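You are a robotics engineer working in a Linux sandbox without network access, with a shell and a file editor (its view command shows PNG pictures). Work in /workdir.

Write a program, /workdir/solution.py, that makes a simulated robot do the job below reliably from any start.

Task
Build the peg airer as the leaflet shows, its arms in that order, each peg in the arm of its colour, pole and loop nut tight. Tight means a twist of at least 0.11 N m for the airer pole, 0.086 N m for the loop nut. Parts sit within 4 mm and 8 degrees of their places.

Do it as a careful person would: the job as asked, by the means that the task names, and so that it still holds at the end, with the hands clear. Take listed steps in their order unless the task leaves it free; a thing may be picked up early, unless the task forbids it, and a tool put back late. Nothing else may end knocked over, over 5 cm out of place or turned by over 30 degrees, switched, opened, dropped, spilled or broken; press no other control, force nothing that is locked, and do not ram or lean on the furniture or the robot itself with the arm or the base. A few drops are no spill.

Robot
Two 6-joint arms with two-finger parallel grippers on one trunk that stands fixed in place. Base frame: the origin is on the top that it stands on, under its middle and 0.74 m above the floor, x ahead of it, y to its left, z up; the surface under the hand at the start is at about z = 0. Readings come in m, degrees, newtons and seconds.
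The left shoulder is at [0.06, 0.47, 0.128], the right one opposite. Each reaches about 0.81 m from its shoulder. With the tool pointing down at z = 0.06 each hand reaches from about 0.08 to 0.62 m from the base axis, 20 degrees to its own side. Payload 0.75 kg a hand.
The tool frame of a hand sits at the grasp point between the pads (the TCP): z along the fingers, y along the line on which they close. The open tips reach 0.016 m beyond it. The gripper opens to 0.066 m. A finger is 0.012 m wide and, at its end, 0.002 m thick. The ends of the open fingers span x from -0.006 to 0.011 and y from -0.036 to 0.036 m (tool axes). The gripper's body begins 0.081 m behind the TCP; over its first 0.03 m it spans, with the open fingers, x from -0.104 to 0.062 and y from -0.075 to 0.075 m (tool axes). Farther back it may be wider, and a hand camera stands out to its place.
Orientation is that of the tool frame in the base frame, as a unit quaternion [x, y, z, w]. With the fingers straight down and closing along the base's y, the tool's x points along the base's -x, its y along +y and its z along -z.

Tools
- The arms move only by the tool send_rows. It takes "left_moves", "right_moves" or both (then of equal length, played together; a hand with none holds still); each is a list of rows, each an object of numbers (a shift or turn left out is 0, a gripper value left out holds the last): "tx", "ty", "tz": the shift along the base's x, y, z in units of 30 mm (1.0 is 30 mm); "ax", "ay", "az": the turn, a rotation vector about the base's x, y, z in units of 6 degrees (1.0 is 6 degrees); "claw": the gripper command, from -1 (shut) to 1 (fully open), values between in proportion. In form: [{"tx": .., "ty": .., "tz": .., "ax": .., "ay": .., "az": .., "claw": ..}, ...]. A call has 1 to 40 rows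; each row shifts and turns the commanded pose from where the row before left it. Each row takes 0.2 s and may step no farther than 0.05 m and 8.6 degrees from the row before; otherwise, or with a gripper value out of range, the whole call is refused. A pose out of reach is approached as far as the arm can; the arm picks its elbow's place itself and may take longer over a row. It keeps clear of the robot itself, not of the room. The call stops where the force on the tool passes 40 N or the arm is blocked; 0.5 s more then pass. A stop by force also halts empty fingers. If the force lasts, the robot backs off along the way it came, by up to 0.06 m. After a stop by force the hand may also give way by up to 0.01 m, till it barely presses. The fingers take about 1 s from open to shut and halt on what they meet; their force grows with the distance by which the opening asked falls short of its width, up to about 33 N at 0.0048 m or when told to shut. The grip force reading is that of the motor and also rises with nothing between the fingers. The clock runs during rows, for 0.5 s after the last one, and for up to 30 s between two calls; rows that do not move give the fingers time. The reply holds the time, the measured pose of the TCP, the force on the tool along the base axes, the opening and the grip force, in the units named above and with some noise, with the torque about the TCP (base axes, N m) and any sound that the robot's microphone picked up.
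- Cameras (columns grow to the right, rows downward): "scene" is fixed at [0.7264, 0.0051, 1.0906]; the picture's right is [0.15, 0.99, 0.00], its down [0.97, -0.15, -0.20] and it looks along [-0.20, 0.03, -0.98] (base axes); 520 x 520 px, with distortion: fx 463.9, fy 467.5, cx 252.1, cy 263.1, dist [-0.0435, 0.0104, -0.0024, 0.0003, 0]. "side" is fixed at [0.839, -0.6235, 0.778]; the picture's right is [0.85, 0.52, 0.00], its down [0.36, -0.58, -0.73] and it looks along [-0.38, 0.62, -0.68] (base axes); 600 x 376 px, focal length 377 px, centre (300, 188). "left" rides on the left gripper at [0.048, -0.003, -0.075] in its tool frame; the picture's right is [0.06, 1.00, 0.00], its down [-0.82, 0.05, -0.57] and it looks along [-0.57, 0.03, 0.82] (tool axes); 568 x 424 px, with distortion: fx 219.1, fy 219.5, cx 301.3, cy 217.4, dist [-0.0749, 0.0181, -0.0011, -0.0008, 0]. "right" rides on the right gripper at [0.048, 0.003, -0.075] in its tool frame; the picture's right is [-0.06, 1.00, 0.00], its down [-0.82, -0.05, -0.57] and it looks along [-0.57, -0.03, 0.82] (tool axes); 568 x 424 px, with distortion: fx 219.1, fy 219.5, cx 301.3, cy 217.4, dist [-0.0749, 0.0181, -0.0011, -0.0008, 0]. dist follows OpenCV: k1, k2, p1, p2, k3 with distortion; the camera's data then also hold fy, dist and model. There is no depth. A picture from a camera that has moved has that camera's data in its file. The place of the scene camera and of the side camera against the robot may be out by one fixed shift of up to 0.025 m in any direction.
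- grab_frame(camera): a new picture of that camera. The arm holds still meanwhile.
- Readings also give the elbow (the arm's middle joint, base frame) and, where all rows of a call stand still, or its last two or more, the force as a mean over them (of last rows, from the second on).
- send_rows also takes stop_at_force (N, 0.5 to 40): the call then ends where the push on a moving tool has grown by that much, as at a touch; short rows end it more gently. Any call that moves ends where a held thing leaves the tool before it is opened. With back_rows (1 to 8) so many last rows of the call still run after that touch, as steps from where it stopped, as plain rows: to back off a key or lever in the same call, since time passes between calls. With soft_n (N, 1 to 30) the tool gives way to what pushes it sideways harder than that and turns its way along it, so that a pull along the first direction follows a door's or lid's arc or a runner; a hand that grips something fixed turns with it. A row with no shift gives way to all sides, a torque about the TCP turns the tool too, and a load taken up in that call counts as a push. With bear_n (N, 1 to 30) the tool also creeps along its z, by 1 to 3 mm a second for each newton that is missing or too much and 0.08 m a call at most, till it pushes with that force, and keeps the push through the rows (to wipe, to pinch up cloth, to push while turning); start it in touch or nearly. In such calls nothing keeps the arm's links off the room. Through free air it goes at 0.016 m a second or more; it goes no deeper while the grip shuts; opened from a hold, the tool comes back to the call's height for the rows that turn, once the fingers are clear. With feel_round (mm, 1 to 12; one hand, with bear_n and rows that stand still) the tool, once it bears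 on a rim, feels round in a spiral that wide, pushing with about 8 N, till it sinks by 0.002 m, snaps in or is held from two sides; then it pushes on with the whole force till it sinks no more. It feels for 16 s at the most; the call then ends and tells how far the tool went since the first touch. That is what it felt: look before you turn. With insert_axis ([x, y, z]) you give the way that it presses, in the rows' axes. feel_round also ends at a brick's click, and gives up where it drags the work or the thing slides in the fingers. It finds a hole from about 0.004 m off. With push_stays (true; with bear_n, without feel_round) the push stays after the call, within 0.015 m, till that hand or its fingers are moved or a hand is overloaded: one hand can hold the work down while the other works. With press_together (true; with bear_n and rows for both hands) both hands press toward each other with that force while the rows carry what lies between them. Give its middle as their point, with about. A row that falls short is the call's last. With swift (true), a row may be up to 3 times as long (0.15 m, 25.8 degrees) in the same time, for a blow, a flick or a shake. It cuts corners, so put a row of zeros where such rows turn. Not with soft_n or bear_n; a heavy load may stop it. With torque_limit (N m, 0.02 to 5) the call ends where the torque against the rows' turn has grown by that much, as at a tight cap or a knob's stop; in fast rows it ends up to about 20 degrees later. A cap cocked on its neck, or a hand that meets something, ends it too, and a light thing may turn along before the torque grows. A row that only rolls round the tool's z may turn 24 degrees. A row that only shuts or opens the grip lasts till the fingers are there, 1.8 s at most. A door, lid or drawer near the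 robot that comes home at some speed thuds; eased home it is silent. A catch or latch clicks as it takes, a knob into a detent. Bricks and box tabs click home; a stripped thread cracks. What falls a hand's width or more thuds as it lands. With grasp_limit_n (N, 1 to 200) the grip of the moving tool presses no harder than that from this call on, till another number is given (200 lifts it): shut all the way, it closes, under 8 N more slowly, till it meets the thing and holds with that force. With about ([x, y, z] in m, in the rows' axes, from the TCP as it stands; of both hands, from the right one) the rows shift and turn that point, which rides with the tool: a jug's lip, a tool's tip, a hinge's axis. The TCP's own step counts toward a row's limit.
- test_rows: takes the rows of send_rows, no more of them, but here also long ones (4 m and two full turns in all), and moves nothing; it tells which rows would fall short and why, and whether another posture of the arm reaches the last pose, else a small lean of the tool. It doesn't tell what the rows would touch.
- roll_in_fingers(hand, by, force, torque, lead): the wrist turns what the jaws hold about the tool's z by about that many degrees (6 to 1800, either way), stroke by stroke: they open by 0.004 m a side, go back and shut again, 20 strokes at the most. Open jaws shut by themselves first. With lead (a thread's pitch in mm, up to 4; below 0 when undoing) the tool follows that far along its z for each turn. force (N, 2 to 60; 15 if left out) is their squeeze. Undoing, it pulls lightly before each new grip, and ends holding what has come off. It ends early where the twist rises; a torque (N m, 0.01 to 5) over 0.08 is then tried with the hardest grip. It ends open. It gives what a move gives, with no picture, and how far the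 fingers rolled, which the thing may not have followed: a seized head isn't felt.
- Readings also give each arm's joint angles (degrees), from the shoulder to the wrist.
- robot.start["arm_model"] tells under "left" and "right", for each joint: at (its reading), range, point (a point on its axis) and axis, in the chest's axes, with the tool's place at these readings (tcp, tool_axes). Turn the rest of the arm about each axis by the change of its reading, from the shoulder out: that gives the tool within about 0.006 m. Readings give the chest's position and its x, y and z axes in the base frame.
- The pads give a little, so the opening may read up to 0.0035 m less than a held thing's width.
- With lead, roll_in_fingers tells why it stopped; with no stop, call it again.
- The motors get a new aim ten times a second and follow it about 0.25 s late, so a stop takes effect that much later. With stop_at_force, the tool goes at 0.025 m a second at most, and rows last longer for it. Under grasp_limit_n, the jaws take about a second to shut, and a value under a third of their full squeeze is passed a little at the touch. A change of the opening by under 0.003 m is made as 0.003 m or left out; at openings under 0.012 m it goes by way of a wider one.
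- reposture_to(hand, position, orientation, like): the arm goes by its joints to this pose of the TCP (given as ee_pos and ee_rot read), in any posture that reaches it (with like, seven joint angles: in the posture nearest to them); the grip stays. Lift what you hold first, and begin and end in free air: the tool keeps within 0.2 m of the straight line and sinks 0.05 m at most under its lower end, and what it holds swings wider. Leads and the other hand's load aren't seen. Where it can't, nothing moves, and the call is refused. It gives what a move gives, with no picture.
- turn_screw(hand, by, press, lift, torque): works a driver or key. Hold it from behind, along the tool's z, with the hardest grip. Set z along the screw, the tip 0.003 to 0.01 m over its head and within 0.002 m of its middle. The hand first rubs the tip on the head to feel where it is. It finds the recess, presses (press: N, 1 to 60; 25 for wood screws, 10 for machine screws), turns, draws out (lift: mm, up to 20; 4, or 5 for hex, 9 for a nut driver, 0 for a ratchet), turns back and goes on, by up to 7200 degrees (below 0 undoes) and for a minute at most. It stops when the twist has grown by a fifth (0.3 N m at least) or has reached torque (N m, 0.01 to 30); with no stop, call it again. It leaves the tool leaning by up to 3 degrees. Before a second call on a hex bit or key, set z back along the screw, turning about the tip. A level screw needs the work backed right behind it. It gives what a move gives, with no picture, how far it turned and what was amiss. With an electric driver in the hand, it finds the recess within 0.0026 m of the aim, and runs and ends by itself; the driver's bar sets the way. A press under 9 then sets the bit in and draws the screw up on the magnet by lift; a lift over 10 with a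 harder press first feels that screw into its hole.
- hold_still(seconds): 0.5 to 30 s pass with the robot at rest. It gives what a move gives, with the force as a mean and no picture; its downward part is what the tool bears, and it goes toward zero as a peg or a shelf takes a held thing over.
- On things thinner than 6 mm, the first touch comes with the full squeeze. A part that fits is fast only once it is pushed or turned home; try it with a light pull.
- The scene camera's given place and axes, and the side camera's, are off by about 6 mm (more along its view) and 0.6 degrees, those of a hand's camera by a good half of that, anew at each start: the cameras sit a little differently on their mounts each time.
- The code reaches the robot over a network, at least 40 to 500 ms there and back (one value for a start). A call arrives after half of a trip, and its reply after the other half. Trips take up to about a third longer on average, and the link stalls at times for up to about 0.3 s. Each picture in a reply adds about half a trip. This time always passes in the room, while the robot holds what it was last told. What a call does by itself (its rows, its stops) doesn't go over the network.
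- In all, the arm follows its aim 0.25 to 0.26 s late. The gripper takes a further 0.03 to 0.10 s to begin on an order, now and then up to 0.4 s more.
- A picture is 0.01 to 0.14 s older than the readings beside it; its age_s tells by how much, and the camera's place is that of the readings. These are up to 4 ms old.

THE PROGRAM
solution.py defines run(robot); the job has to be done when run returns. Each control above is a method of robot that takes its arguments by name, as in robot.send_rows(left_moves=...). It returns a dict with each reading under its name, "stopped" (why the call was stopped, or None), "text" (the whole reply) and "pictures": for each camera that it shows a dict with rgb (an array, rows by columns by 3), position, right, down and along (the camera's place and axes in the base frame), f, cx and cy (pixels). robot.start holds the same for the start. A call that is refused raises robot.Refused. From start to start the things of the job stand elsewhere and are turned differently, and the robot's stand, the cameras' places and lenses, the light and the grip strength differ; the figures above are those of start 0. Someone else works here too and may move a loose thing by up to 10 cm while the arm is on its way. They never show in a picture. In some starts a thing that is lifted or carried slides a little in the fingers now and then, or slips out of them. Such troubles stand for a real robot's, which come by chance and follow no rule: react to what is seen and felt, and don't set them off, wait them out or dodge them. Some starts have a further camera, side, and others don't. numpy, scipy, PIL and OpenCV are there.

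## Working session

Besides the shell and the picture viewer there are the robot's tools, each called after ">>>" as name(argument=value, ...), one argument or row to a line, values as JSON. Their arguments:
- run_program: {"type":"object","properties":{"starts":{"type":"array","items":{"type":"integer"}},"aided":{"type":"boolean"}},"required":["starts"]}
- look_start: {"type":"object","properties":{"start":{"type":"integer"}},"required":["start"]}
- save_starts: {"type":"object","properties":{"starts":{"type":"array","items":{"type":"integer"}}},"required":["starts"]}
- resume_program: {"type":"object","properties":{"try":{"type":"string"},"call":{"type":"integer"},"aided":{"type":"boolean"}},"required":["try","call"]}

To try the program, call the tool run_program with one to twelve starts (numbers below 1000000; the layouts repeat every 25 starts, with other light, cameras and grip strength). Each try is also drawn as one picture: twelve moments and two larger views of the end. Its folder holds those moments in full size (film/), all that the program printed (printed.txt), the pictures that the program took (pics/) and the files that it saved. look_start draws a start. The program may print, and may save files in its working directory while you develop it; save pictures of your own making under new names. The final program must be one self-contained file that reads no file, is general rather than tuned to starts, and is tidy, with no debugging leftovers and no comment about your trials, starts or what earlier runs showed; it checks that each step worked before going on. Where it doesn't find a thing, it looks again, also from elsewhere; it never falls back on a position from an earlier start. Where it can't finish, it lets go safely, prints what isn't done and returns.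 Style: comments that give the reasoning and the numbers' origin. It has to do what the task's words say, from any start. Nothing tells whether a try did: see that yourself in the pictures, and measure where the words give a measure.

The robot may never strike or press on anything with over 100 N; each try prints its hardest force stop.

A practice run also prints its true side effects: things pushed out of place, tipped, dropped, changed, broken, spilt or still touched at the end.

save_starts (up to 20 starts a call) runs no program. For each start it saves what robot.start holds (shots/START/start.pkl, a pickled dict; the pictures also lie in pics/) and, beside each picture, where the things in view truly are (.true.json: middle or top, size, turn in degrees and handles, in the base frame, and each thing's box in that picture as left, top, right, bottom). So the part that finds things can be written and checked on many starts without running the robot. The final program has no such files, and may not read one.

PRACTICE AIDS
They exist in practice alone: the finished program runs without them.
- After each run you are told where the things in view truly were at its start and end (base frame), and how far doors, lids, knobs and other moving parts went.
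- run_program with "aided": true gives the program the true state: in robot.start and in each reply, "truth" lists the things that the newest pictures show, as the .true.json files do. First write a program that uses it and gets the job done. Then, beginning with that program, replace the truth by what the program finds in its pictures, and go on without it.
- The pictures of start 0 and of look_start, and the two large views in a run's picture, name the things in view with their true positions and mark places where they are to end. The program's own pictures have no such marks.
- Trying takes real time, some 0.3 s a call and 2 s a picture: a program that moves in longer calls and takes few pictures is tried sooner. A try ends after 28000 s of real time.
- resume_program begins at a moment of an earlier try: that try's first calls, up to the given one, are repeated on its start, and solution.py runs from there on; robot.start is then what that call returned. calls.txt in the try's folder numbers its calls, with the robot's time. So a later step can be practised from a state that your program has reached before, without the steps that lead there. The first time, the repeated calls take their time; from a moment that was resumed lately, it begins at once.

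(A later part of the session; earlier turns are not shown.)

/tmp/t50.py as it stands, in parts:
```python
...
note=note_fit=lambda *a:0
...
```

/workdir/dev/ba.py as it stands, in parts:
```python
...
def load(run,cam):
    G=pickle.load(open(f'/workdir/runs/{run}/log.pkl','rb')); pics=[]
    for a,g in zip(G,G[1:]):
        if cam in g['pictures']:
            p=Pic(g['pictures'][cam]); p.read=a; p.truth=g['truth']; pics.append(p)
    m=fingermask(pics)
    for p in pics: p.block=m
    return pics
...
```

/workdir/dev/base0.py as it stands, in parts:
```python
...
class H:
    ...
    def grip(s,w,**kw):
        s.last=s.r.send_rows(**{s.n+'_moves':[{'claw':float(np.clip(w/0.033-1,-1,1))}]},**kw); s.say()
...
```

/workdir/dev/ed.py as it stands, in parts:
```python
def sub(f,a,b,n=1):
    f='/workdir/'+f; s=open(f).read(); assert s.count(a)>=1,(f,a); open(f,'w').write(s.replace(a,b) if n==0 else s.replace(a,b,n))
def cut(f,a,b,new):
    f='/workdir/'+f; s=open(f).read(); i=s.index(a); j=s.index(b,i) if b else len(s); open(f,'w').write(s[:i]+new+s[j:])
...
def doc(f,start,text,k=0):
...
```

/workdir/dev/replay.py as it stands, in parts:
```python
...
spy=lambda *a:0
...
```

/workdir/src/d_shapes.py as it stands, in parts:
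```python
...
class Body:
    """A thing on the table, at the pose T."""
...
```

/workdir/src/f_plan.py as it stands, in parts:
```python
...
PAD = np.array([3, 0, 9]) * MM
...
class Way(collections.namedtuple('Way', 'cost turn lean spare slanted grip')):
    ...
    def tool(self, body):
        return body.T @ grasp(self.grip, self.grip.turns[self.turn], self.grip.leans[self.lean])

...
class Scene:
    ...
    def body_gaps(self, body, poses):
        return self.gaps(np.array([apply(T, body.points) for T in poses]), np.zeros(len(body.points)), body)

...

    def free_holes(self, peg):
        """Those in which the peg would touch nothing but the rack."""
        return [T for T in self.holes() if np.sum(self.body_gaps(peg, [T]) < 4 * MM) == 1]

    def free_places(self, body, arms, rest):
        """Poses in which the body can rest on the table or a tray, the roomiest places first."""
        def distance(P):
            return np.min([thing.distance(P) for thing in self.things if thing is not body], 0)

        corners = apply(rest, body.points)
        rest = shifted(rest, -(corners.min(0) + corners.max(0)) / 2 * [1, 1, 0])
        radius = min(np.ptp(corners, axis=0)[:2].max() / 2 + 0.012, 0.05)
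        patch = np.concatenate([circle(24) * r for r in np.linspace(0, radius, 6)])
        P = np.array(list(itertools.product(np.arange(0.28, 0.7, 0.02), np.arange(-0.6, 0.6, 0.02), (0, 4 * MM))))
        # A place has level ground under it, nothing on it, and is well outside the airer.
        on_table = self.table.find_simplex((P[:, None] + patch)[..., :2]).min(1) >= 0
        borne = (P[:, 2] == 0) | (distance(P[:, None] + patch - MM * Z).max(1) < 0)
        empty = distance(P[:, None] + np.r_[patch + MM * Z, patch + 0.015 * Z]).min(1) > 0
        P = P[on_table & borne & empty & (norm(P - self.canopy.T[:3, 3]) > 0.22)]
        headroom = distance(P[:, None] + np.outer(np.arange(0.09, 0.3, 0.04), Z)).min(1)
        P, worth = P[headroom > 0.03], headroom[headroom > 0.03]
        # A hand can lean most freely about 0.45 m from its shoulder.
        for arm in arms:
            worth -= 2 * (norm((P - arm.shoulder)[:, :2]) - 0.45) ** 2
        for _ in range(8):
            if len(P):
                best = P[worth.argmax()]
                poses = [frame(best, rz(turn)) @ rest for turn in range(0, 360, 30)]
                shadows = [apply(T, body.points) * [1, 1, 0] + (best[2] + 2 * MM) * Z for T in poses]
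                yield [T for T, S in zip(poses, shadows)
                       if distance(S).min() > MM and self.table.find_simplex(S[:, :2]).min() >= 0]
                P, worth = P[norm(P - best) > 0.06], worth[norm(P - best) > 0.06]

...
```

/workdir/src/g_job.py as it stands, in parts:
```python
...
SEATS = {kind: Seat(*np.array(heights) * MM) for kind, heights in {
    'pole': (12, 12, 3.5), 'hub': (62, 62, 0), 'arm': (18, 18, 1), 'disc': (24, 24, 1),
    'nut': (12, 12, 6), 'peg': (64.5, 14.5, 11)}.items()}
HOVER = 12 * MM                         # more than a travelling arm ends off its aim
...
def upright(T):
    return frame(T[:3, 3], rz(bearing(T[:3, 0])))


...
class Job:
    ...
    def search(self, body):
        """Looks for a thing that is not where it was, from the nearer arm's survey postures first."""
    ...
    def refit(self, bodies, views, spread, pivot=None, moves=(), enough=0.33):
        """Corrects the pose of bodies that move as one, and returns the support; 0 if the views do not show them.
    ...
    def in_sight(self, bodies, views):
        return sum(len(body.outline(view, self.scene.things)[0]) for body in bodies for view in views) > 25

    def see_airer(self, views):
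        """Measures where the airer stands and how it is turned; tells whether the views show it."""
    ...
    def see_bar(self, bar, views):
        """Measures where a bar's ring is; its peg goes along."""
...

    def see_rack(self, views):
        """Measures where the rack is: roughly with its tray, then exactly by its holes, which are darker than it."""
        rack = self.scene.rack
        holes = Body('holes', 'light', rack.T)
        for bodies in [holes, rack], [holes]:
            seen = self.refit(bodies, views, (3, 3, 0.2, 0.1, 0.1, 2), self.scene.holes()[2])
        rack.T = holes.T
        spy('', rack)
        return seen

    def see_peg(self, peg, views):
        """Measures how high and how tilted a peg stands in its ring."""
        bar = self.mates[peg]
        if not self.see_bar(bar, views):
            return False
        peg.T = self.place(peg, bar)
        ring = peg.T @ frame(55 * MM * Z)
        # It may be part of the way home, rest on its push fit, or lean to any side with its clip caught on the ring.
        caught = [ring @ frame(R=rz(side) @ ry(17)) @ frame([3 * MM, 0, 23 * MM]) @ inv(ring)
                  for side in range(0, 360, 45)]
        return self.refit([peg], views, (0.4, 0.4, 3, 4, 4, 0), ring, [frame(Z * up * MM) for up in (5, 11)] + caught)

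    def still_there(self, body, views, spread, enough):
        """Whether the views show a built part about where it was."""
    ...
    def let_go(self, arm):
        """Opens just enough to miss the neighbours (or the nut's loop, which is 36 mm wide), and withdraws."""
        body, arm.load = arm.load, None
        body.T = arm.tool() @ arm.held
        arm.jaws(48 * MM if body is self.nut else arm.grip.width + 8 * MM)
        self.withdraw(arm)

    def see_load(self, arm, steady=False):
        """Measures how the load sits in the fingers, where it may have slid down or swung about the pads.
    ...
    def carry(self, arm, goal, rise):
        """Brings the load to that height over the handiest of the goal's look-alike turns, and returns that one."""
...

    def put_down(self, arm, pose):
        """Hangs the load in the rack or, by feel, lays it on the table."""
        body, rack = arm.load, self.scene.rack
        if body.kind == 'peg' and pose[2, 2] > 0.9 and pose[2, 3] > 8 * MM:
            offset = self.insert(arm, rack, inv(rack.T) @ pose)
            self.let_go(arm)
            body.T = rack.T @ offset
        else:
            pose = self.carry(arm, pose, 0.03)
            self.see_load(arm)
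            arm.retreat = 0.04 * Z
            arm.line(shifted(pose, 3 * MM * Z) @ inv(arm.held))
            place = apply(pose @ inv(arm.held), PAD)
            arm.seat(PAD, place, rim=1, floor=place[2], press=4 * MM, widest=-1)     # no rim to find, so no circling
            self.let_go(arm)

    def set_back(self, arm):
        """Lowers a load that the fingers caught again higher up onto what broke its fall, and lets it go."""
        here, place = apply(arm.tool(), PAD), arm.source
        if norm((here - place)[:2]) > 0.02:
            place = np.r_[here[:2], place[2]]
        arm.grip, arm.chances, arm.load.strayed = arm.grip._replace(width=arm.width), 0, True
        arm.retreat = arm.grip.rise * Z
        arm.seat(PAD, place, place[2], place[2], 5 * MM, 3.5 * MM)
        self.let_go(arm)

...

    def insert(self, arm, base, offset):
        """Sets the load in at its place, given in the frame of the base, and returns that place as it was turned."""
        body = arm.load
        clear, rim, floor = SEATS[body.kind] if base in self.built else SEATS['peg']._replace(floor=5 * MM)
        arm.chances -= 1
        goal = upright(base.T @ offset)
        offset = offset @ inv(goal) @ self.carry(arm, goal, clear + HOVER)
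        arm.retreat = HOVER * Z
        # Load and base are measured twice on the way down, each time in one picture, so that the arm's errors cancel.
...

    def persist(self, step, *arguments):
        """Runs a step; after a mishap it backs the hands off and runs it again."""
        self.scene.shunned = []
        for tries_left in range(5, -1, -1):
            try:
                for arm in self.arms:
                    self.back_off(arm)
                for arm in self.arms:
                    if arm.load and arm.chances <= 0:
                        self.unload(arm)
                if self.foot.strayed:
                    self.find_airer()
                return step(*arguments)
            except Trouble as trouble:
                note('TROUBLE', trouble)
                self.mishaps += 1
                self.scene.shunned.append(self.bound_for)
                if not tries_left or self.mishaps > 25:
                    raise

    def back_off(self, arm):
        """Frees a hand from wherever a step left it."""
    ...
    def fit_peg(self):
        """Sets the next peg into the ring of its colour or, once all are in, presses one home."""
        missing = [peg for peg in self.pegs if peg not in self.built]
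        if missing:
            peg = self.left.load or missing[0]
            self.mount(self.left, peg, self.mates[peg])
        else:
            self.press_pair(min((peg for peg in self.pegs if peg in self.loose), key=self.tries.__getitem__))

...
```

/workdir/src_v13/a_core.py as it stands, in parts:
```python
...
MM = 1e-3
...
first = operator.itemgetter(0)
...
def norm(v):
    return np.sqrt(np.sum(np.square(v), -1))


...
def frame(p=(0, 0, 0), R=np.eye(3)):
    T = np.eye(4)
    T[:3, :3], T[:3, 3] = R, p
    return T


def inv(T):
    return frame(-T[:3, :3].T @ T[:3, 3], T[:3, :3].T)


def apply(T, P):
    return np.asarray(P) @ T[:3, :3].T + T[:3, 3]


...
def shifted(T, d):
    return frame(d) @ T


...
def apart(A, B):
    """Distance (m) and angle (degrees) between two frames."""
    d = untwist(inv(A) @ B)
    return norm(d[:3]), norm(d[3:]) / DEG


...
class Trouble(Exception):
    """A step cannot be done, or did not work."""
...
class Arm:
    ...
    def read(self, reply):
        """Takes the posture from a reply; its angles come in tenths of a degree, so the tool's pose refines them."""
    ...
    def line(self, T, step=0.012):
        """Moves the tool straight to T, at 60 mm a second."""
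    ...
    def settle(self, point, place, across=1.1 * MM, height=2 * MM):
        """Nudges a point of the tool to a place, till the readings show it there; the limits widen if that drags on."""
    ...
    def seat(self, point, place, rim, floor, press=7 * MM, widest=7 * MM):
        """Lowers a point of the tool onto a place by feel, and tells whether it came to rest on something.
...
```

```bash
cd /workdir && sed -n '/def drag_foot/,/def screw/p' src/g_job.py; cat dev/dry.py; for r in 050_start600 050_start603 050_start606 051_start613 051_start615 051_start618 051_start619; do echo == $r; grep -E "direct.*peg|via|TROUBLE" runs/$r/log.txt | cut -c1-130 | head -14; done
```

```text
    def drag_foot(self):
        """Slides the foot, which is laid out too far away to build on, to the work spot."""
        scene, foot, grip = self.scene, self.foot, GRIPS['foot'][0]
        spot, stud = scene.canopy.T[:3, 3], grip.pose[:3, 3]
        for attempt in range(6):
            # With the foot's x along the way, the grip's turns put a finger behind the stud, to push it.
            foot.T = frame(foot.T[:3, 3] * [1, 1, 0], rz(bearing(spot - foot.T[:3, 3])))
            gap = spot - foot.T[:3, 3]
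            note('drag', gap / MM)
            # It may stop a little short, but hardly any nearer to the leaflet.
            if norm(gap + 2 * MM * X) < (5 + attempt) * MM:
                return
            goal = shifted(foot.T, gap)
            options = [(*cheapest(scene.picks(arm, foot, grip), scene.puts(arm, foot, grip, goal, grip.rise)), arm)
                       for arm in self.arms if not arm.load]
            cost, way, arm = min(options, key=first)
            if cost == np.inf:
                break
            note('  plan', arm.name, cost, grip.leans[way.lean], grip.turns[way.turn])
            if not self.take(arm, foot, way):
                continue
            for _ in range(6):
                gap = (spot - apply(arm.tool() @ arm.held, stud)) * [1, 1, 0]
                # The 8 mm stud reads about 7 mm; less means that it is working its way out of the pads.
                if norm(gap) > 1.5 * MM and arm.width > 6.3 * MM:
                    n = int(norm(gap) / (7 * MM)) + 1
                    path = [arm.joints(shifted(arm.tool(), gap * k / n)) for k in range(1, n + 1)]
                    arm.steer([arm.aim + q - arm.q for q in path[:9] if q is not None], 1)
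            self.let_go(arm)
            foot.T = frame(apply(foot.T, stud) * [1, 1, 0])
            if not self.refit([foot], [self.look(arm)], (4, 4, 0, 0, 0, 0), enough=0.5):
                self.search(foot)
        raise Trouble('the foot cannot be brought within reach of both hands')

    def clear_spot(self):
        """Moves the pegs that the airer would stand over or shut in, while they can still be reached."""
        scene, grip = self.scene, GRIPS['peg'][0]
        spot = scene.canopy.T[:3, 3]
        for peg in sorted(self.pegs, key=lambda peg: -peg.T[2, 2] - norm(peg.T[:3, 3] - spot)):
            out = norm((apply(peg.T, peg.points) - spot)[:, :2]).min()
            with scene.imagining(present=[scene.canopy]):
                shut_in = out < 0.15 or out < 0.22 and all(way.cost > 8 for way in scene.picks(self.left, peg, grip))
            if out < 0.22: note('near', peg, out / MM, shut_in)
            if shut_in:
                self.shift(peg)

    def screw(self, body, stroke, whole):
exec(open('/workdir/dev/off.py').read())
import traceback
spy=peek=lambda *a:None
def steer(self,aims,rest=0,most=0): self.aim=aims[-1]; self.q=self.aim.copy(); self.reply['left_moment']=[0,0,.3*(J.turned[J.nut]>2200 if J.nut in J.built else J.turned[J.pole]>1100)]
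PLAY=PLAY*0
Arm.steer=steer
def jaws(self,w):
    self.width=min(w,OPEN)
    if w==0:
        d,w=min((norm((t.T@g.pose)[:3,3]-apply(self.tool(),PAD)),g.width) for t in J.scene.things for g in GRIPS.get(t.kind,()))
        if d<.01: self.width=w
    return self.width
Arm.jaws=jaws
def seat(self,point,place,rim,floor,*a,**k):
    self.line(shifted(self.tool(),np.r_[place[:2],floor]-apply(self.tool(),point))); return True
Arm.seat=seat
fit=lambda *a,**k:(1,50)
Job.in_sight=lambda s,b,v:True
ST['n']=0; Job.see_airer=lambda s,v:s.stand_airer(s.foot.T)
class V_: pass
def look(self,arm):
    if not arm.load: arm.jaws(OPEN)
    v=V_(); v.q=arm.q; return v
Job.check_peg=lambda s,p,v:(s.loose.discard(p),s.stand_airer(s.foot.T)); Job.look=look; Job.inspect=lambda s,a:s.stand_airer(s.foot.T); Job.search=lambda s,b:0
def job(run):
    global J,note
    out=[]; note=lambda *a:out.append(' '.join(str(np.round(x,2)) if isinstance(x,(np.ndarray,float)) else str(x) for x in a)) if a[0].strip() not in ('settle','refit','grip','stroke','mount','drag','height','proud','bear') else 0
    class R: start=pickle.load(open(f'runs/{run}/log.pkl','rb'))[0]
    J=Job(R); t0=time.time()
    for a,c in zip(J.arms,pickle.load(open(f'cache/{run}.pkl','rb'))[0]): a.cal=c; a.sag=np.zeros(6); a.q=a.aim=PARK.copy()
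    def survey():
        W=pickle.load(open(f'cache/{run}.world','rb')); J.leaflet=Body(*W[0]); J.places.update({p:frame(R=rz(72*k))@frame([o,0,h]) for P,o,h in ((J.bars,POCKET,.116),(J.pegs,POCKET+RING,.0835)) for k,p in enumerate(P)})
        J.scene.things=[J.leaflet,J.foot,J.disc,J.hub,J.pole,J.nut,*J.trays,*J.bars,*J.pegs]
        for b in J.scene.things: b.T=[w[2] for w in W if w[:2]==(b.kind,b.colour)][0]
    J.survey=survey
    try: J.build(); J.finish(); res='OK'
    except Exception as e: res='FAIL '+(str(e) if isinstance(e,Trouble) else traceback.format_exc()[-260:])
    open(f'cache/{run}.dry','w').write('\n'.join(out))
    short=[o for o in dict.fromkeys(out) if o.startswith(('TROUBLE','press'))]
    return f'{run[9:]} t{time.time()-t0:.0f} {res} via {sum("via" in o for o in out)} {short}'
if 'drop' in sys.argv[0]: job=None
runs=[r for r in survey_runs() if len(sys.argv)<2 or r[9:] in sys.argv[1:]]
if job: print('\n'.join(pmap(job,runs)))
== 050_start600
107 c52 p24 via yellow peg [414.2 359.7 9.5] 1.0 10.26 16 0.03 0 False
178 c80 p28 via blue peg [358.1 340. 7. ] 0.09 12.03 64 0.03 0 False
1156 c669 p87 direct red peg 5.53 48 (0.008, False) 1 False
1213 c704 p92 direct yellow peg 5.2 16 (0.008, False) 1 False
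1259 c734 p96 TROUBLE the yellow peg did not go in
1272 c738 p97 TROUBLE the left arm cannot follow a line
1310 c761 p100 direct yellow peg 5.6 24 (0.008, False) 1 False
1516 c818 p125 TROUBLE the yellow peg is nowhere to be seen
1516 c818 p125 direct yellow peg 5.78 24 (0.008, False) 1 False
1588 c855 p130 direct green peg 3.83 24 (0.008, False) 0 False
1664 c894 p139 via blue peg [414.2 404.2 10.3] 1.0 10.53 80 0.03 0 False
1727 c926 p143 direct blue peg 4.83 0 (0.008, False) 1 False
1786 c962 p148 direct pink peg 3.58 40 (0.008, False) 0 False
1928 c1041 p160 TROUBLE the yellow peg is not where it was
== 050_start603
105 c52 p24 via yellow peg [427.8 402.6 9.5] 1.0 8.74 16 0.03 0 False
181 c83 p28 via pink peg [426.5 275.2 9.6] 1.0 9.08 16 0.03 0 False
1132 c715 p92 direct red peg 7.76 56 (0.008, False) 0 False
1144 c718 p93 direct red peg 7.86 56 (0.008, False) 0 False
1191 c751 p98 direct yellow peg 5.32 16 (0.008, False) 1 False
1237 c779 p103 direct green peg 3.09 16 (0.008, False) 0 False
1287 c810 p108 direct blue peg 3.58 40 (0.008, False) 0 False
1337 c842 p113 direct pink peg 5.71 48 (0.008, False) 1 False
1354 c850 p114 TROUBLE the fingers missed the pink peg
1359 c853 p114 direct pink peg 6.0 48 (0.008, False) 1 False
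1377 c864 p115 TROUBLE the left arm was stopped
1382 c867 p115 direct pink peg 6.16 48 (0.008, False) 1 False
== 050_start606
104 c52 p24 via red peg [407.9 350.8 9.5] 1.0 8.61 40 0.03 0 False
174 c80 p28 via yellow peg [313. 319.1 7. ] 0.09 8.16 -32 0.03 0 False
231 c102 p30 via blue peg [409.9 264.6 9.6] 1.0 9.54 16 0.03 0 False
1086 c671 p91 direct red peg 6.31 48 (0.008, False) 1 False
1096 c673 p92 direct red peg 5.93 48 (0.008, False) 1 False
1141 c706 p97 direct yellow peg 4.91 48 (0.008, False) 1 False
1195 c736 p102 direct green peg 3.75 40 (0.008, False) 0 False
1242 c769 p107 direct blue peg 5.14 16 (0.008, False) 1 False
1293 c804 p112 direct pink peg 3.46 40 (0.008, False) 0 False
== 051_start613
106 c52 p24 via pink peg [438.8 406.8 9.5] 1.0 8.29 16 0.03 0 False
1124 c697 p86 direct red peg 9.33 72 (0.008, False) 0 False
1131 c699 p87 direct red peg 9.58 72 (0.008, False) 0 False
1163 c718 p90 TROUBLE the left hand is held up
1169 c722 p91 TROUBLE the red peg has swung in the fingers
1201 c734 p92 direct red peg 6.03 48 (0.008, False) 1 False
1259 c774 p97 direct yellow peg 3.4 40 (0.008, False) 0 False
1454 c831 p122 TROUBLE the yellow peg is nowhere to be seen
1454 c831 p122 direct yellow peg 3.4 40 (0.008, False) 0 False
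1668 c890 p147 TROUBLE the yellow peg is nowhere to be seen
1668 c890 p147 direct yellow peg 3.52 32 (0.008, False) 0 False
1880 c948 p172 TROUBLE the yellow peg is nowhere to be seen
1880 c948 p172 direct yellow peg 4.0 56 (0.008, False) 0 False
2089 c1006 p197 TROUBLE the yellow peg is nowhere to be seen
== 051_start615
101 c52 p24 via yellow peg [432. 339.9 9.5] 1.0 9.81 16 0.03 0 False
1050 c659 p89 direct red peg 4.64 48 (0.008, False) 0 False
1100 c690 p94 direct yellow peg 5.68 24 (0.008, False) 1 False
1148 c720 p99 direct green peg 3.39 40 (0.008, False) 0 False
1197 c754 p104 direct blue peg 3.19 16 (0.008, False) 0 False
1244 c784 p109 direct pink peg 3.62 48 (0.008, False) 0 False
== 051_start618
980 c587 p79 direct red peg 3.67 48 (0.008, False) 0 False
1039 c621 p84 direct yellow peg 3.23 16 (0.008, False) 0 False
1090 c654 p89 direct green peg 3.49 24 (0.008, False) 0 False
1136 c681 p94 direct blue peg 3.17 16 (0.008, False) 0 False
1186 c709 p99 direct pink peg 3.9 48 (0.008, False) 0 False
== 051_start619
108 c52 p24 via red peg [415.4 455.8 9.5] 1.0 8.9 16 0.03 0 False
190 c92 p28 TROUBLE the red peg has swung in the fingers
207 c96 p29 TROUBLE the red peg has swung in the fingers
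238 c115 p32 via red peg [260.9 433. 7. ] 0.09 21.31 64 0.01 0 True
286 c123 p33 TROUBLE the left arm was stopped
291 c126 p33 via red peg [422.6 458.6 9.6] 1.0 11.72 0 0.03 0 False
330 c129 p34 via red peg [422.6 458.6 9.6] 1.0 12.63 0 0.03 0 True
647 c319 p56 via red arm [ 360. -334.6 1. ] 0.99 9.78 -38 0.01 0 False
721 c355 p59 TROUBLE the red arm left the fingers
968 c494 p79 TROUBLE the green arm did not go in
971 c496 p79 TROUBLE the green arm cannot be placed as it is held
1002 c506 p80 via green arm [ 360. -334.6 1. ] 0.99 13.6 10 0.01 0 False
1171 c609 p92 TROUBLE the blue arm has swung in the fingers
1175 c611 p92 TROUBLE the blue arm cannot be placed as it is held
```

```bash
cd /workdir && cat > /tmp/t59.py <<'E'
import glob,pickle,re,numpy as np
for f in sorted(glob.glob('runs/04[6-9]*/rec.pkl')+glob.glob('runs/05*/rec.pkl')):
    R=pickle.load(open(f,'rb'))[1]; L=open(f[:-7]+'log.txt').read().split('\n')
    steps=[(int(l.split()[1][1:]),' '.join(l.split()[3:6])) for l in L if re.search(r' (mount|via|press|drag) ',l)]
    last=None;p=0;out=[]
    for c,(n,k,r) in enumerate(R):
        if n!='grab_frame': continue
        p+=1
        for t in r.get('truth',()):
            if 'parts tray' in t['name']:
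                s=np.array(t['centre'][:2])*1e3
                if last is not None and abs(s-last[0]).max()>1.4:
                    st=[x for cc,x in steps if cc<=last[1]+1]
                    out.append(f"p{last[2]}-{p} {st[-1] if st else ''} {(s-last[0]).round().astype(int).tolist()}")
                last=s,c,p
    if out: print(f[5:-8],' | '.join(out))
E
python3 /tmp/t59.py; ls -d runs/04[6-9]* runs/05* | wc -l
```

```text
048_start2 p28-29 via green peg [0, -2] | p32-37 via yellow peg [4, 0]
048_start418 p92-93 via green peg [-11, 1] | p109-110 via slate disc [-8, 10] | p112-113 via white nut [4, -7]
048_start503 p27-28 via yellow peg [2, -1] | p32-36 via pink peg [2, 2] | p41-48 mount white pole [-2, 0] | p100-101 mount yellow peg [-2, 2]
048_start511 p27-28 via red peg [2, -1] | p28-29 via red peg [-1, 2] | p77-82 mount slate disc [-2, -1]
048_start523 p28-31 via yellow peg [2, 2]
048_start551 p28-29 via green peg [0, -3] | p32-33 via yellow peg [3, 1] | p36-41 via blue peg [5, -1] | p109-110 mount yellow peg [-2, 1] | p114-119 mount green peg [-2, 0] | p119-124 mount blue peg [-1, 2]
048_start9 p28-29 via red peg [0, -2]
049_start109 p28-29 via red peg [-1, 2]
049_start117 p27-28 via pink peg [2, 0] | p28-30 via pink peg [-2, -2] | p32-33 via yellow peg [-1, -2]
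050_start600 p28-29 via yellow peg [1, 2] | p76-81 mount slate disc [-2, -1] | p99-100 mount yellow peg [-2, 1] | p126-127 mount yellow peg [3, -3]
050_start601 p28-29 via green peg [0, -3] | p32-33 via yellow peg [3, 0] | p35-36 via blue peg [-2, 1] | p36-39 via blue peg [5, -1] | p111-112 mount yellow peg [-2, 0]
050_start602 p28-29 via green peg [1, 2] | p32-37 via yellow peg [4, 0] | p102-103 mount yellow peg [-2, 0]
050_start603 p31-32 via pink peg [2, 2] | p32-37 via pink peg [2, 2] | p38-45 mount white pole [-2, 0]
050_start604 p28-29 via red peg [2, -4]
050_start605 p28-30 via blue peg [2, -2] | p38-45 mount white pole [-2, 1]
050_start606 p28-29 via red peg [3, 1] | p34-36 via blue peg [0, -2] | p79-84 mount slate disc [3, -1]
050_start609 p27-28 via red peg [2, -2] | p28-29 via red peg [0, -2]
051_start612 p28-31 via green peg [-1, -2] | p94-99 mount green peg [-2, 0]
051_start613 p27-28 via pink peg [3, -1] | p28-29 via pink peg [0, -2] | p88-92 mount red peg [5, -3] | p92-93 mount red peg [5, -1]
051_start615 p95-96 mount yellow peg [-2, 2]
051_start617 p84-85 via red peg [-2, 0] | p87-91 via red peg [-7, -3] | p91-92 mount red peg [-8, -28] | p126-131 mount pink peg [0, -2]
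051_start619 p27-28 via red peg [3, 1] | p28-29 via red peg [3, 0] | p32-33 via red peg [3, 2] | p37-38 via red peg [-2, 1] | p38-43 via red peg [2, 1]
051_start621 p28-30 via yellow peg [2, -3] | p32-37 via green peg [4, 2] | p38-45 mount white pole [-1, 2] | p100-101 mount yellow peg [-2, 1]
051_start622 p28-29 via green peg [2, -3]
051_start623 p28-35 via yellow peg [-2, -2]
40
```

```bash
cd /workdir && sed -n '/def steer/,$p' src/a_core.py; sed -n '/via green peg/,/mount white pole/p' runs/051_start621/log.txt | cut -c1-200 | head -30
```

```text
    def steer(self, aims, rest=0, most=8.4):
        """Commands these postures in turn, in rows just within the limits of 50 mm and 8.6 degrees, then rests."""
        rows = []
        for aim in aims:
            A, B = self.nominal(self.aim), self.nominal(aim)
            shift, turn = B[:3, 3] - A[:3, 3], Rotation.from_matrix(B[:3, :3] @ A[:3, :3].T).as_rotvec(degrees=True)
            n = int(max(norm(shift) / 0.048, norm(turn) / most)) + 1
            rows += [dict(zip(('tx', 'ty', 'tz', 'ax', 'ay', 'az'), (np.r_[shift / 0.03, turn / 6] / n).tolist()))] * n
            self.aim = aim
        self.send(rows + [{'tx': 0.0}] * rest)

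    def roll(self, degrees, lowering=0):
        """Rolls the wrist, after a lowering. A pure roll may take 24 degrees a row; a long one goes by its middle."""
        shares = [0] * bool(np.any(lowering)) + [0.5] * bool(abs(degrees) > 90) + [1]
        self.steer([self.aim + lowering + JOINT[5] * degrees * share for share in shares], most=23.9)

    def aims(self, path):
        """What to command so that the joints truly follow the path: ahead by their play, and up by their sag."""
        if any(q is None for q in path):
            raise Trouble(f'the {self.name} arm does not reach')
        aims, before = [], self.q
        for q in path:
            self.way = np.clip(self.way + (q - before) / 0.1, -1, 1)
            aims.append(q + (self.way * PLAY - self.sag) * burden(q))
            before = q
        return aims

    def follow(self, path):
        """Moves along a path of postures, and puts most of the error at its end down to sag."""
        self.steer(self.aims(path), 2)
        self.sag += 0.7 * np.clip(self.q - path[-1], -1.5, 1.5) * burden(self.q)

    def anchor(self):
        """Makes the commanded pose known by setting it outright, where the arm is; rows only ever add to it."""
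        self.aim = self.q - self.sag * burden(self.q)
        T = self.nominal(self.aim)
        try:
            self.read(self.robot.reposture_to(hand=self.name, position=T[:3, 3].tolist(),
                                              orientation=Rotation.from_matrix(T[:3, :3]).as_quat().tolist(),
                                              like=list(self.reply[self.name + '_joint angles'])))
        except self.robot.Refused:
            self.aim = self.q
        self.way = np.zeros(6)

    def travel(self, path):
        """Moves through free air along a path of postures, easing in and out so that nothing swings."""
        rows = np.r_[0, np.cumsum(np.max(abs(np.diff(path, axis=0)) / PACE, 1))]
        n = int(1.5 * rows[-1]) + 2
        t = np.arange(1, n + 1) / n
        eased = rows[-1] * (t - 0.7 * np.sin(2 * np.pi * t) / (2 * np.pi))
        self.follow(np.transpose([np.interp(eased, rows, angles) for angles in np.transpose(path)]))
        if max(abs(self.q - path[-1])) > 12:
            self.anchor()
            raise Trouble(f'the {self.name} arm did not get there')

    def line(self, T, step=0.012):
        """Moves the tool straight to T, at 60 mm a second."""
        here = self.tool()
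        distance, angle = apart(here, T)
        n = int(max(distance / step, angle / 5)) + 1
        path = [self.joints(between(here, T, k / n)) for k in range(1, n + 1)]
        if any(q is None for q in path) or abs(np.diff([self.q] + path, axis=0)).max() > 25:
            note('  line', self.q, *path)
            raise Trouble(f'the {self.name} arm cannot follow a line')
        self.follow(path)

    def joint_step(self, shift, turn=(0, 0, 0)):
        """The change of posture that gives a small shift and turn (radians) of the tool."""
        T, pivots, axes = self.chain(self.q)
        return np.linalg.solve(np.r_[np.cross(axes, T[:3, 3] - pivots).T, axes.T] * DEG, np.r_[shift, turn])

    def lowering(self, depth, way=None):
        """The change of aim that lowers the tool by the shoulder alone, first taking up most of that joint's play.

        The shoulder sticks over about 20 mm of height, the other joints over 1 to 3 mm. So fine moves set the height
        with it and then leave it alone. With way 0 its aim is left in the middle of the play, so that it doesn't press.
        """
        step = depth / norm(self.tool()[:2, 3] - self.shoulder[:2]) / DEG
        way = np.sign(step) if way is None else way
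        slack = (way - self.way[1]) * PLAY * burden(self.q) * 0.85
        self.way[1] = way
        return JOINT[1] * (slack + step)

    def sink(self, depth):
        self.steer([self.aim + self.lowering(depth)], 1)

    def settle(self, point, place, across=1.1 * MM, height=2 * MM):
        """Nudges a point of the tool to a place, till the readings show it there; the limits widen if that drags on."""
        idle = np.zeros(3)
        for k in range(12):
            here = apply(self.tool(), point)
            miss, patience = place - here, max(1, k / 3)
            if abs(miss[2]) > height * np.sqrt(patience):
                step = 0.7 * miss * Z
                self.sink(-step[2])
            elif norm(miss[:2]) > across * patience:
                step = 0.7 * miss * [1, 1, 0]
                self.steer([self.aim + self.joint_step(step)], 1)
            else:
                break
            # Nudges that come to nothing add up to a push; more than the shoulder's play means an obstacle.
            idle += step - (apply(self.tool(), point) - here)
            if norm(idle) > 0.025:
                raise Trouble(f'the {self.name} hand is held up')
        note('  settle', k, (apply(self.tool(), point) - place) / MM)

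    def seat(self, point, place, rim, floor, press=7 * MM, widest=7 * MM):
        """Lowers a point of the tool onto a place by feel, and tells whether it came to rest on something.

        The point is at height rim where the parts first meet, and at floor where they sit. The force readings are too
        rough for this, so touch is told by the point lagging behind its aim by press, at about 1 N a millimetre. If
        that happens above the floor, the hand circles ever wider, up to widest, till the part drops in.
        """
        here = apply(self.tool(), point)
        place, bottom = np.array(place[:2]), place[2] - 10 * MM
        wanted = here[2]
        radius, phase, offset = 0, 0, np.zeros(3)
        per_metre = JOINT[1] / norm(here[:2] - self.shoulder[:2]) / DEG
        slack = self.lowering(0.1 * MM)
        for _ in range(90):
            inside = here[2] < rim - 4 * MM
            stalled = here[2] - wanted > press
            if here[2] < bottom or stalled and (here[2] < floor + 2.5 * MM or radius > widest):
                break
            if inside:
                # Once the parts engage, they know better than the camera where the axis is.
                place += 0.3 * (here[:2] - place)
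            aim = self.aim + slack + self.joint_step(np.r_[place - here[:2], 0] * (0.25 if stalled else 0.5))
            slack = 0
            if stalled:
                # The spiral grows by about 0.8 mm a turn, less than the 1 mm of play that it looks for.
                radius = max(radius + 0.25 * MM, 1.5 * MM)
                aims = []
                for _ in range(2):
                    phase += 55
                    aim = aim + self.joint_step(rz(phase) @ X * radius - offset)
                    offset = rz(phase) @ X * radius
                    aims.append(aim)
            else:
                aim, radius, offset = aim - self.joint_step(offset), 0, np.zeros(3)
                # Long steps while nothing can be in the way, short ones near the rim and the floor.
                room = min(wanted, here[2]) - (floor if inside else rim)
                if room > 14 * MM and here[2] - wanted < 3 * MM:
                    wanted -= 6 * MM
                    aims = [aim + self.joint_step(-6 * MM * Z * k / 2) for k in (1, 2)]
                else:
                    wanted -= 2.5 * MM
                    aims = [aim + per_metre * 2.5 * MM]
            self.steer(aims)
            here = apply(self.tool(), point)
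            wanted = min(wanted, here[2])
            trace(here[:2] - place, here[2] - rim, radius)
        note('  seat', traced(), 'floor', (floor - rim) / MM)
        # Take the push off, lest the hand jump when it lets go.
        self.steer([self.aim - per_metre * (here[2] - wanted) - self.joint_step(offset)])
        return stalled

    def pressing(self, point):
        """A function that bears down with a given force on what the point touches, and returns the point's height."""
        aim, start = self.aim + self.lowering(0.1 * MM), apply(self.tool(), point)
        per_metre = JOINT[1] / norm(start[:2] - self.shoulder[:2]) / DEG

        def bear(force):
            _, pivots, axes = self.chain(self.q)
            here = apply(self.tool(), point)
            aim[:] += self.joint_step(0.5 * (start - here) * [1, 1, 0])
            # Each joint is aimed ahead by its share of the force, so the push is straight down. A small circle shakes
            # off the friction that would turn it aside; it is narrowed where a stretched arm would be too stiff, and
            # under a hard push, to which it may add 10 N.
            loaded = aim + per_metre * (start - here)[2] - np.cross(axes, here - pivots)[:, 2] * force / STIFFNESS
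            shakes = [self.joint_step(offset) for offset in circle(6) * min(1.5, (32 - force) / 10) * MM]
            self.steer([loaded + shake / max(1, max(abs(shake)) / 0.5) for shake in shakes] + [loaded])
            note('    bear', self.name, force, (apply(self.tool(), point) - start) / MM, self.reply[self.name + '_ft_force'])
            return apply(self.tool(), point)[2]
        return bear

    def jaws(self, width):
        self.send([{'claw': float(np.clip(2 * width / OPEN - 1, -1, 1))}])
        return self.width

    def pinch(self, body, width):
        """Shuts the fingers on a body of that width; the pads give by up to 3.5 mm, and a slanted body reads wider."""
        if not -4.5 * MM < self.jaws(0) - width < 3.5 * MM:
            raise Trouble(f'the fingers missed the {body}')
        note('  grip', body, self.width / MM)
175 c79 p28 via green peg [368.8 236.3 9.7] 1.0 12.37 24 0.03 0 False
212 c82 p29 refit green peg 0.83  90 [-0. -0.6 -0.03 0.01 0.04 -0.01] | err [-0.3, -1.0, -0.1] tilt 0/0
218 c86 p29 settle 2 [ 0.05 -0.5 -0.28]
220 c87 p29 grip green peg 24.4
227 c91 p30 refit green peg 0.76  70 [-0.5 0.1 -1.1 0.2 -0.3 -0.1] | err [0.1, -0.4, 0.8] tilt 1/1
227 c91 p30 refit green peg 0.76 [42, 2, 8, 15, 24, 22, 1, -13, -7] 70 [ 0.21 0.07 -0.3 0.09 -0.12 -0.04] | err [0.1, -0.4, 0.8] tilt 1/1
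227 c91 p30 refit grey parts tray 0.49  79 [ 3.8 -0.6 0.1 0. -0. -0.4] | err [2.1, 1.3, 0.4] tilt 0/0
232 c94 p31 refit green peg 0.75  43 [-0.3 0.2 -1.4 0.2 0.1 -0.1] | err [-0.6, -1.0, 0.4] tilt 0/0
232 c94 p31 refit grey parts tray 0.47  133 [ 3.9 -1.5 0.1 0. -0.1 0.8] | err [1.3, 1.7, 0.4] tilt 0/0
233 c95 p31 settle 0 [ 0. -0.1 1.1]
241 c103 p31 seat 8 [3.3, -1.2, -7.8, -9.1] [[-0.2, -0.0, -9.1, 0.0]] floor -9.5
242 c105 p32 refit green peg 0.71  53 [-0.5 0.2 -1.1 -0.3 -0.7 0.1] | err [0.4, -0.5, 0.7] tilt 1/1
242 c105 p32 refit green peg 0.67 [26, 14, 9, 5, 16, 12, -9, -13, -1] 50 [ 0.22 0.02 -0.29 -0.13 -0.36 0.06] | err [0.4, -0.5, 0.7] tilt 1/1
242 c105 p32 height [-1. -1. 5.] True
247 c108 p32 drag [-36.1 82.1 0. ]
247 c108 p32 plan right 2.73 16 294
257 c111 p33 refit slate foot 0.92  60 [-0.37 0.36 -0.53 -0.06 0.01 -0. ] | err [-0.2, 0.0, -0.5] tilt 0/0
263 c115 p33 settle 2 [ 0.19 -0.19 -0.9 ]
264 c116 p33 grip slate foot 7.2
280 c127 p34 refit slate foot 0.92  59 [-2.3 -2.6 0. 0. 0. 0. ] | err [-1.0, 0.2, 0.0] tilt 0/0
280 c127 p34 drag [ 7.7 -0.7 0. ]
280 c127 p34 plan left 2.12 0 294
293 c131 p35 refit slate foot 0.89  65 [ 1.3 -0.7 -0.5 0.1 0. -0. ] | err [0.3, -0.4, -0.5] tilt 0/0
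297 c133 p35 settle 0 [ 0.9 -0. 1.6]
298 c134 p35 grip slate foot 7.2
311 c145 p36 refit slate foot 0.9  65 [1.2 1.2 0. 0. 0. 0. ] | err [-0.1, -1.1, 0.0] tilt 0/0
311 c145 p36 drag [-0.15 0.75 0. ]
311 c145 p36 mount white pole
```

```bash
cd /workdir && python3 - <<'E'
exec(open('/workdir/dev/ed.py').read())
cut(G,'    def see_rack(','    def see_peg(','''    def see_rack(self, views):
        """Measures where the rack is: roughly with its tray, then exactly by its holes, which are darker than it."""
        rack = self.scene.rack
        holes = Body('holes', 'light', rack.T)
        for bodies in [holes, rack], [holes]:
            seen = self.refit(bodies, views, (3, 3, 0.2, 0.1, 0.1, 2), self.scene.holes()[2], enough=0.38)
        rack.T = holes.T
        spy('', rack)
        if not seen and self.in_sight([holes], views):
            rack.strayed = True
            raise Trouble('the rack is not where it was')

    def see_base(self, base, views, place):
        """Measures the thing that a load is to be set in on, about that place."""
        if base is self.scene.rack:
            return self.see_rack(views)
        seen = (self.see_bar(base, views) if base.kind == 'arm' else
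                self.refit([base], views, (1.5, 1.5, 0.2, 0.1, 0.1, 3), frame(place)))
        if not seen and self.in_sight([base], views[-1:]) and not self.see_airer(views):
            self.foot.strayed = True
            raise Trouble('the airer is not where it was')

''')
cut(G,'    def insert(','    def persist(','''    def line_up(self, arm, base, offset):
        """Brings the load to 5 mm over the rim of its place, which is given in the frame of the base.

        Returns that place as it was turned, and the point of the load that meets the rim: a peg's shank, or the bottom
        of any other part.
        """
        clear, rim, _ = SEATS[arm.load.kind]
        arm.chances -= 1
        goal = upright(base.T @ offset)
        offset = offset @ inv(goal) @ self.carry(arm, goal, clear + HOVER)
        arm.retreat = HOVER * Z
        # Load and base are measured twice on the way down, each time in one picture, so that the arm's errors cancel.
        views, guess = [], base.T
        for heights in ([clear], [rim]) if clear == rim else ([clear, rim + 4 * MM], [rim]):
            views.append(self.see_load(arm, steady=bool(views)))
            base.T = guess
            self.see_base(base, views, goal[:3, 3])
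            goal = upright(base.T @ offset)
            for height in heights:
                over = shifted(goal, (height + 5 * MM) * Z)
                distance, angle = apart(arm.tool() @ arm.held, over)
                if distance > 4 * MM or angle > 1.5:
                    arm.line(over @ inv(arm.held))
                arm.retreat = (clear + HOVER - height) * Z
        lead = Z * (clear - rim)
        arm.settle(apply(arm.held, lead), apply(over, lead), height=2.5 * MM)
        arm.retreat = (clear + HOVER) * Z
        return offset, lead

    def insert(self, arm, base, offset):
        """Sets the load in at its place, given in the frame of the base, and returns that place as it was turned."""
        body = arm.load
        clear, rim, floor = SEATS[body.kind]
        offset, lead = self.line_up(arm, base, offset)
        place = apply(upright(base.T @ offset), lead)
        met = arm.seat(apply(arm.held, lead), place, place[2] + rim, place[2] + floor,
                       (4.5 if body.kind == 'arm' else 7) * MM, (4 if base.kind == 'arm' else 6) * MM)
        view = self.see_load(arm)
        if base.kind == 'arm':
            self.see_bar(base, [view])
        off = apply(body.T, lead) - apply(base.T @ offset, lead)
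        note('  height', off / MM, met)
        # A part that sits on the rim is still high; a peg may lean in its ring, since pressing will right it.
        leeway = 7 * MM if base.kind == 'arm' else max(3 * MM, 0.3 * (rim - floor))
        if not met or norm(off[:2]) > 9 * MM or off[2] > floor + leeway:
            arm.retreat = (clear + HOVER - off[2]) * Z
            raise Trouble(f'the {body} did not go in')
        arm.retreat = max(clear + HOVER, arm.grip.rise) * Z
        return offset

    def hang_up(self, arm, hole):
        """Lets a peg drop into the rack once its shank is 4 mm in; fingers that touched the rack would drag it."""
        peg, rack = arm.load, self.scene.rack
        offset, shank = self.line_up(arm, rack, inv(rack.T) @ hole)
        mouth = apply(rack.T @ offset, SEATS['peg'].clear * Z)
        if arm.seat(apply(arm.held, shank), mouth, rim=mouth[2], floor=0, press=5 * MM, widest=4 * MM, beyond=4 * MM):
            raise Trouble(f'the {peg} did not go in')
        self.let_go(arm)
        peg.T = rack.T @ offset

''')
cut(G,'    def put_down(','    def set_back(','''    def put_down(self, arm, pose):
        """Hangs the load in the rack or, by feel, lays it on the table."""
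        if arm.load.kind == 'peg' and pose[2, 2] > 0.9 and pose[2, 3] > 8 * MM:
            return self.hang_up(arm, pose)
        pose = self.carry(arm, pose, 0.03)
        self.see_load(arm)
        arm.retreat = 0.04 * Z
        arm.line(shifted(pose, 3 * MM * Z) @ inv(arm.held))
        place = apply(pose @ inv(arm.held), PAD)
        arm.seat(PAD, place, rim=1, floor=place[2], press=4 * MM, widest=-1)     # no rim to find, so no circling
        self.let_go(arm)

''')
sub(G,'''                    self.back_off(arm)
                for arm in self.arms:
                    if arm.load and arm.chances''','''                    self.back_off(arm)
                if self.scene.rack.strayed:
                    self.search(self.scene.rack)
                for arm in self.arms:
                    if arm.load and arm.chances''')
sub(G,'''            peg = self.left.load or missing[0]
''','''            # Taking up a lying peg may nudge the tray, which would topple one that stands beyond it off the table.
            # So the upright ones go first, from the far edge inward.
            peg = self.left.load or max(missing, key=lambda peg: (peg.strayed, peg.T[2, 2] + peg.T[0, 3]))
''')
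sub(A,'floor, press=7 * MM, widest=7 * MM):','floor, press=7 * MM, widest=7 * MM, beyond=10 * MM):')
sub(A,'np.array(place[:2]), place[2] - 10 * MM','np.array(place[:2]), place[2] - beyond')
doc(A,'def seat','''Lowers a point of the tool by feel, to at most that far beyond a place; tells whether it came to rest.
The point is at height rim where the parts first meet, and at floor where they sit. The force readings are too rough for this, so touch is told by the point lagging behind its aim by press, at about 1 N a millimetre. If that happens above the floor, the hand circles ever wider, up to widest, till the part drops in.''')
cut(F,'    def free_holes(','    def free_places(','''    def free_holes(self, peg):
        """Those in which the peg would touch nothing but the rack, the farthest from the airer first."""
        holes = [T for T in self.holes() if np.sum(self.body_gaps(peg, [T]) < 4 * MM) == 1]
        return sorted(holes, key=lambda T: -apart(T, self.canopy.T)[0])

''')
E
cat /tmp/t50.py; grep -n -B3 -A12 "p87 direct red peg" runs/051_start613/log.txt | cut -c1-220;  grep -n -A32 "p8. via red peg" runs/051_start617/log.txt | cut -c1-220
```

```text
exec(open('/workdir/dev/replay.py').read())
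note=note_fit=lambda *a:0
run='050_start600'
def one(run):
    S=snaps(run); out=[]; n=0
    for k,s in enumerate(S,1):
        if s['by'][0]!='see_load': n=0; continue
        n+=1
        J,v=job_at(run,k); a=v.arm; b=a.load; T0=a.tool(v.q)@a.gripped; b.T=T0; e0=err(J,v,b)
        try: J.see_load(a,True) if n==2 and s['by'][1]=='insert' else J.see_load(a)
        except Trouble: pass
        e=err(J,v,b)
        if apart(T0,b.T)[1]>6 or e and abs(e[1]-e[2])>6: out.append((run[9:],k,n,str(b),round(apart(T0,b.T)[1]),e0,e))
    return out
for o in sum(pmap(one,[r for r in full_runs() if r[:3] in ('050',)]),[]): print(*o)
285-1124 c697 p86 mount red peg
286-1124 c697 p86 direct red peg 9.33 72 (0.008, False) 0 False
287-1131 c699 p87 refit red peg 0.78  86 [ 2.7 -3.1 -0. -0.1 0.3 0.1] | err [0.1, -1.1, -0.6] tilt 89/90
288:1131 c699 p87 direct red peg 9.58 72 (0.008, False) 0 False
289-1134 c701 p88 refit red peg 0.88  173 [ 0.1 -0.4 -1.1 -0.1 0.1 0.2] | err [0.1, -1.4, -1.8] tilt 89/90
290-1142 c706 p88 settle 3 [0.89 0.46 0.15]
291-1143 c707 p88 grip red peg 25.1
292-1152 c711 p89 refit red peg 0.37  55 [ 0.6 0.2 0.8 -0. -1.6 0. ] | err [-3.2, -4.3, 0.5] tilt 1/6
293-1152 c711 p89 refit red peg 0.33 [8, 8, 3, -2, 3, -2, -2, -4, 3] 58 [-0.1 0.1 0.16 0.01 -0.97 -0.02] | err [-3.2, -4.3, 0.5] tilt 1/6
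294-1152 c711 p89 refit red arm 0.0 [-1, -2, -2, -2, -2] 0 [-0. -0. 0. 0. 0. -0.] | err [0.4, -0.9, -0.1] tilt 0/0
295-1156 c714 p90 refit red peg 0.16  46 [-0.81 0.02 -0.76 -0.01 0.06 0.03] | err [-6.0, -20.4, -6.4] tilt 1/39
296-1156 c714 p90 refit red arm 0.02 [-8, -15, -15, -15, -13] 42 [-0.18 0.12 -0.18 -0. -0.01 -0.06] | err [-4.6, -21.9, 0.9] tilt 0/0
297-1156 c714 p90 votes 10 17.27 10.96
298-1156 c714 p90 refit airer 0.45 [13, 13] 144 [-3.8 1.6 0. 0. 0. 13.6] | err [-4.2, 0.0, -0.1] tilt 0/0
299-1163 c718 p90 TROUBLE the left hand is held up
300-1166 c720 p90 mount red peg
277:1000 c633 p83 via red peg [560. 381.9 11. ] 0.09 13.43 -120 0.03 0 False
278-1035 c635 p84 refit red peg 0.84  85 [ 1.9 0.1 -0.1 0.6 -1.1 0.9] | err [-0.4, -0.7, 0.6] tilt 97/97
279-1044 c642 p84 settle 5 [ 0.2 -1.5 0. ]
280-1045 c643 p84 grip red peg 24.7
281-1053 c647 p85 refit red peg 0.37  66 [-2.5 0.7 0.8 0.4 8.9 -1.2] | err [-2.1, 0.3, -8.5] tilt 76/85
282-1053 c647 p85 refit red peg 0.54 [24, -10, -10, -4, 10, 8, 5, 5, -9] 66 [-0.7 0.2 0.1 0.2 2. -0.7] | err [-1.6, 0.2, -10.2] tilt 74/85
283-1059 c653 p85 seat 5 [-979.8, -985.1, -985.3] [[-0.6, 0.3, -985.3, 0.0]] floor -980.94
284:1065 c657 p85 via red peg [560. 381.9 11. ] 0.09 11.17 -88 0.03 0 False
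285-1099 c660 p86 refit red peg 0.92  90 [-1.4 -6.9 0.1 0.8 -0. 4.3] | err [0.5, -1.7, -4.1] tilt 84/83
286-1099 c660 p86 direct red peg 7.64 48 (0.008, False) 1 False
287-1108 c662 p87 refit red peg 0.83  180 [-0.1 0.4 1.2 0.5 0. 0. ] | err [0.4, -1.3, -3.1] tilt 84/83
288-1116 c668 p87 settle 4 [ 0.9 0.9 -1.6]
289-1117 c669 p87 grip red peg 24.5
290-1127 c673 p88 refit red peg 0.32  69 [ 0.8 0.7 1.3 -1.2 -7. 1.2] | err [2.3, -8.9, -1.7] tilt 7/7
291-1127 c673 p88 refit red peg 0.45 [19, -4, -4, 1, 0, 11, 0, 7, 1] 71 [ 0.3 1. -0.9 -1.6 0.3 1.6] | err [2.3, -8.9, -1.7] tilt 7/7
292-1127 c673 p88 refit red arm 0.7 [22, -14, 9, 12, -11] 39 [ 0.83 -0.02 0.55 -0.03 -0. -0. ] | err [0.9, -1.5, 0.5] tilt 0/0
293-1132 c676 p89 refit red peg 0.4  62 [ 1.1 0.8 -1.1 -1.2 1. 1.2] | err [3.3, -7.7, -2.3] tilt 4/9
294-1132 c676 p89 refit red arm 0.42 [17, -25, 9, 7, -17] 74 [-0.7 1.4 0.2 -0. -0.1 -0.1] | err [0.0, 0.5, 1.0] tilt 0/1
295-1136 c678 p89 TROUBLE the left hand is held up
296-1139 c680 p89 mount red peg
297-1146 c682 p90 refit red peg 0.22  58 [-3. 0.3 -1.8 -0.2 -2.6 0.2] | err [-11.4, 2.1, -7.2] tilt 2/29
298-1146 c682 p90 refit red peg 0.48 [1, -10, -14, -17, 11, 1, 4, -3, -17, -10, -6, 3] 58 [ 2. -0.3 0.9 0.1 -45.5 -0.1] | err [11.6, -13.0, 1.1] tilt 45/29
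299-1146 c682 p90 TROUBLE the red peg has swung in the fingers
300-1162 c686 p91 refit red peg 0.45  62 [ 0.45 0.02 -0.18 -0.03 -0.25 0. ] | err [4.7, 11.1, -10.5] tilt 0/17
301-1162 c686 p91 refit red peg 0.45 [17, 2, -5, -6, 3, -2, 8, -4, -13] 62 [ 0.44 -0.12 -0.5 -0.03 -0.25 -0.03] | err [4.7, 11.1, -10.5] tilt 0/17
302-1162 c686 p91 refit grey parts tray 0.37  111 [-4.4 -2.3 -0. 0. 0. -0. ] | err [3.4, -0.7, 0.2] tilt 0/0
303-1166 c689 p92 refit red peg 0.39  39 [ 4.1 0. 1. -0. 0.5 -0. ] | err [7.4, 25.2, -26.0] tilt 1/56
304-1166 c689 p92 refit grey parts tray 0.29  211 [-4.7 -2.3 -0. 0. 0. -0.1] | err [15.8, 29.8, 0.2] tilt 0/0
305-1170 c692 p92 settle 2 [-0.79 0.21 0.22]
306-1181 c705 p92 seat 13 [4.9, -1.5, -3.8, -8.7, -16.0, -19.5, -19.5] [[0.0, -0.2, -19.5, 0.0]] floor -9.5
307-1182 c707 p93 refit red peg 0.4  30 [-2.4 -0.1 -1.6 0. -1. -0. ] | err [3.8, 34.6, -40.1] tilt 5/83
308-1182 c707 p93 refit red peg 0.53 [5, -7, -7, 1, 2, 3, 8, 5, 4] 31 [-2.1 -0.4 -1.8 0.1 22.7 -0.1] | err [3.8, 34.6, -40.1] tilt 5/83
309-1182 c707 p93 height [-0.3 2.9 -3.7] True
310-1188 c710 p93 mount red peg
311-1188 c710 p93 direct red peg 7.81 48 (0.008, False) 1 False
312-1203 c714 p94 refit red peg 0.19  54 [ 2.6 -9.5 0.2 -0. -0. 0.1] | err [6.0, 31.3, -36.4] tilt 0/83
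313-1203 c714 p94 SEARCH red peg | err [-0.6, -1.2, 0.0] tilt 83/83
314-1232 c723 p98 refit grey parts tray 0.07  402 [-4.9 -9. 0.1 -0.1 -0. -3.7] | err [15.8, 29.8, 0.2] tilt 0/0
315-1232 c723 p98 REVIEW grey parts tray False | err [0.1, -1.0, 0.0] tilt 0/0
316-1232 c723 p98 refit yellow peg 0.93  313 [-0.05 0.03 -0.16 -0.05 0.02 -0.01] | err [0.3, -0.4, 0.2] tilt 0/0
```

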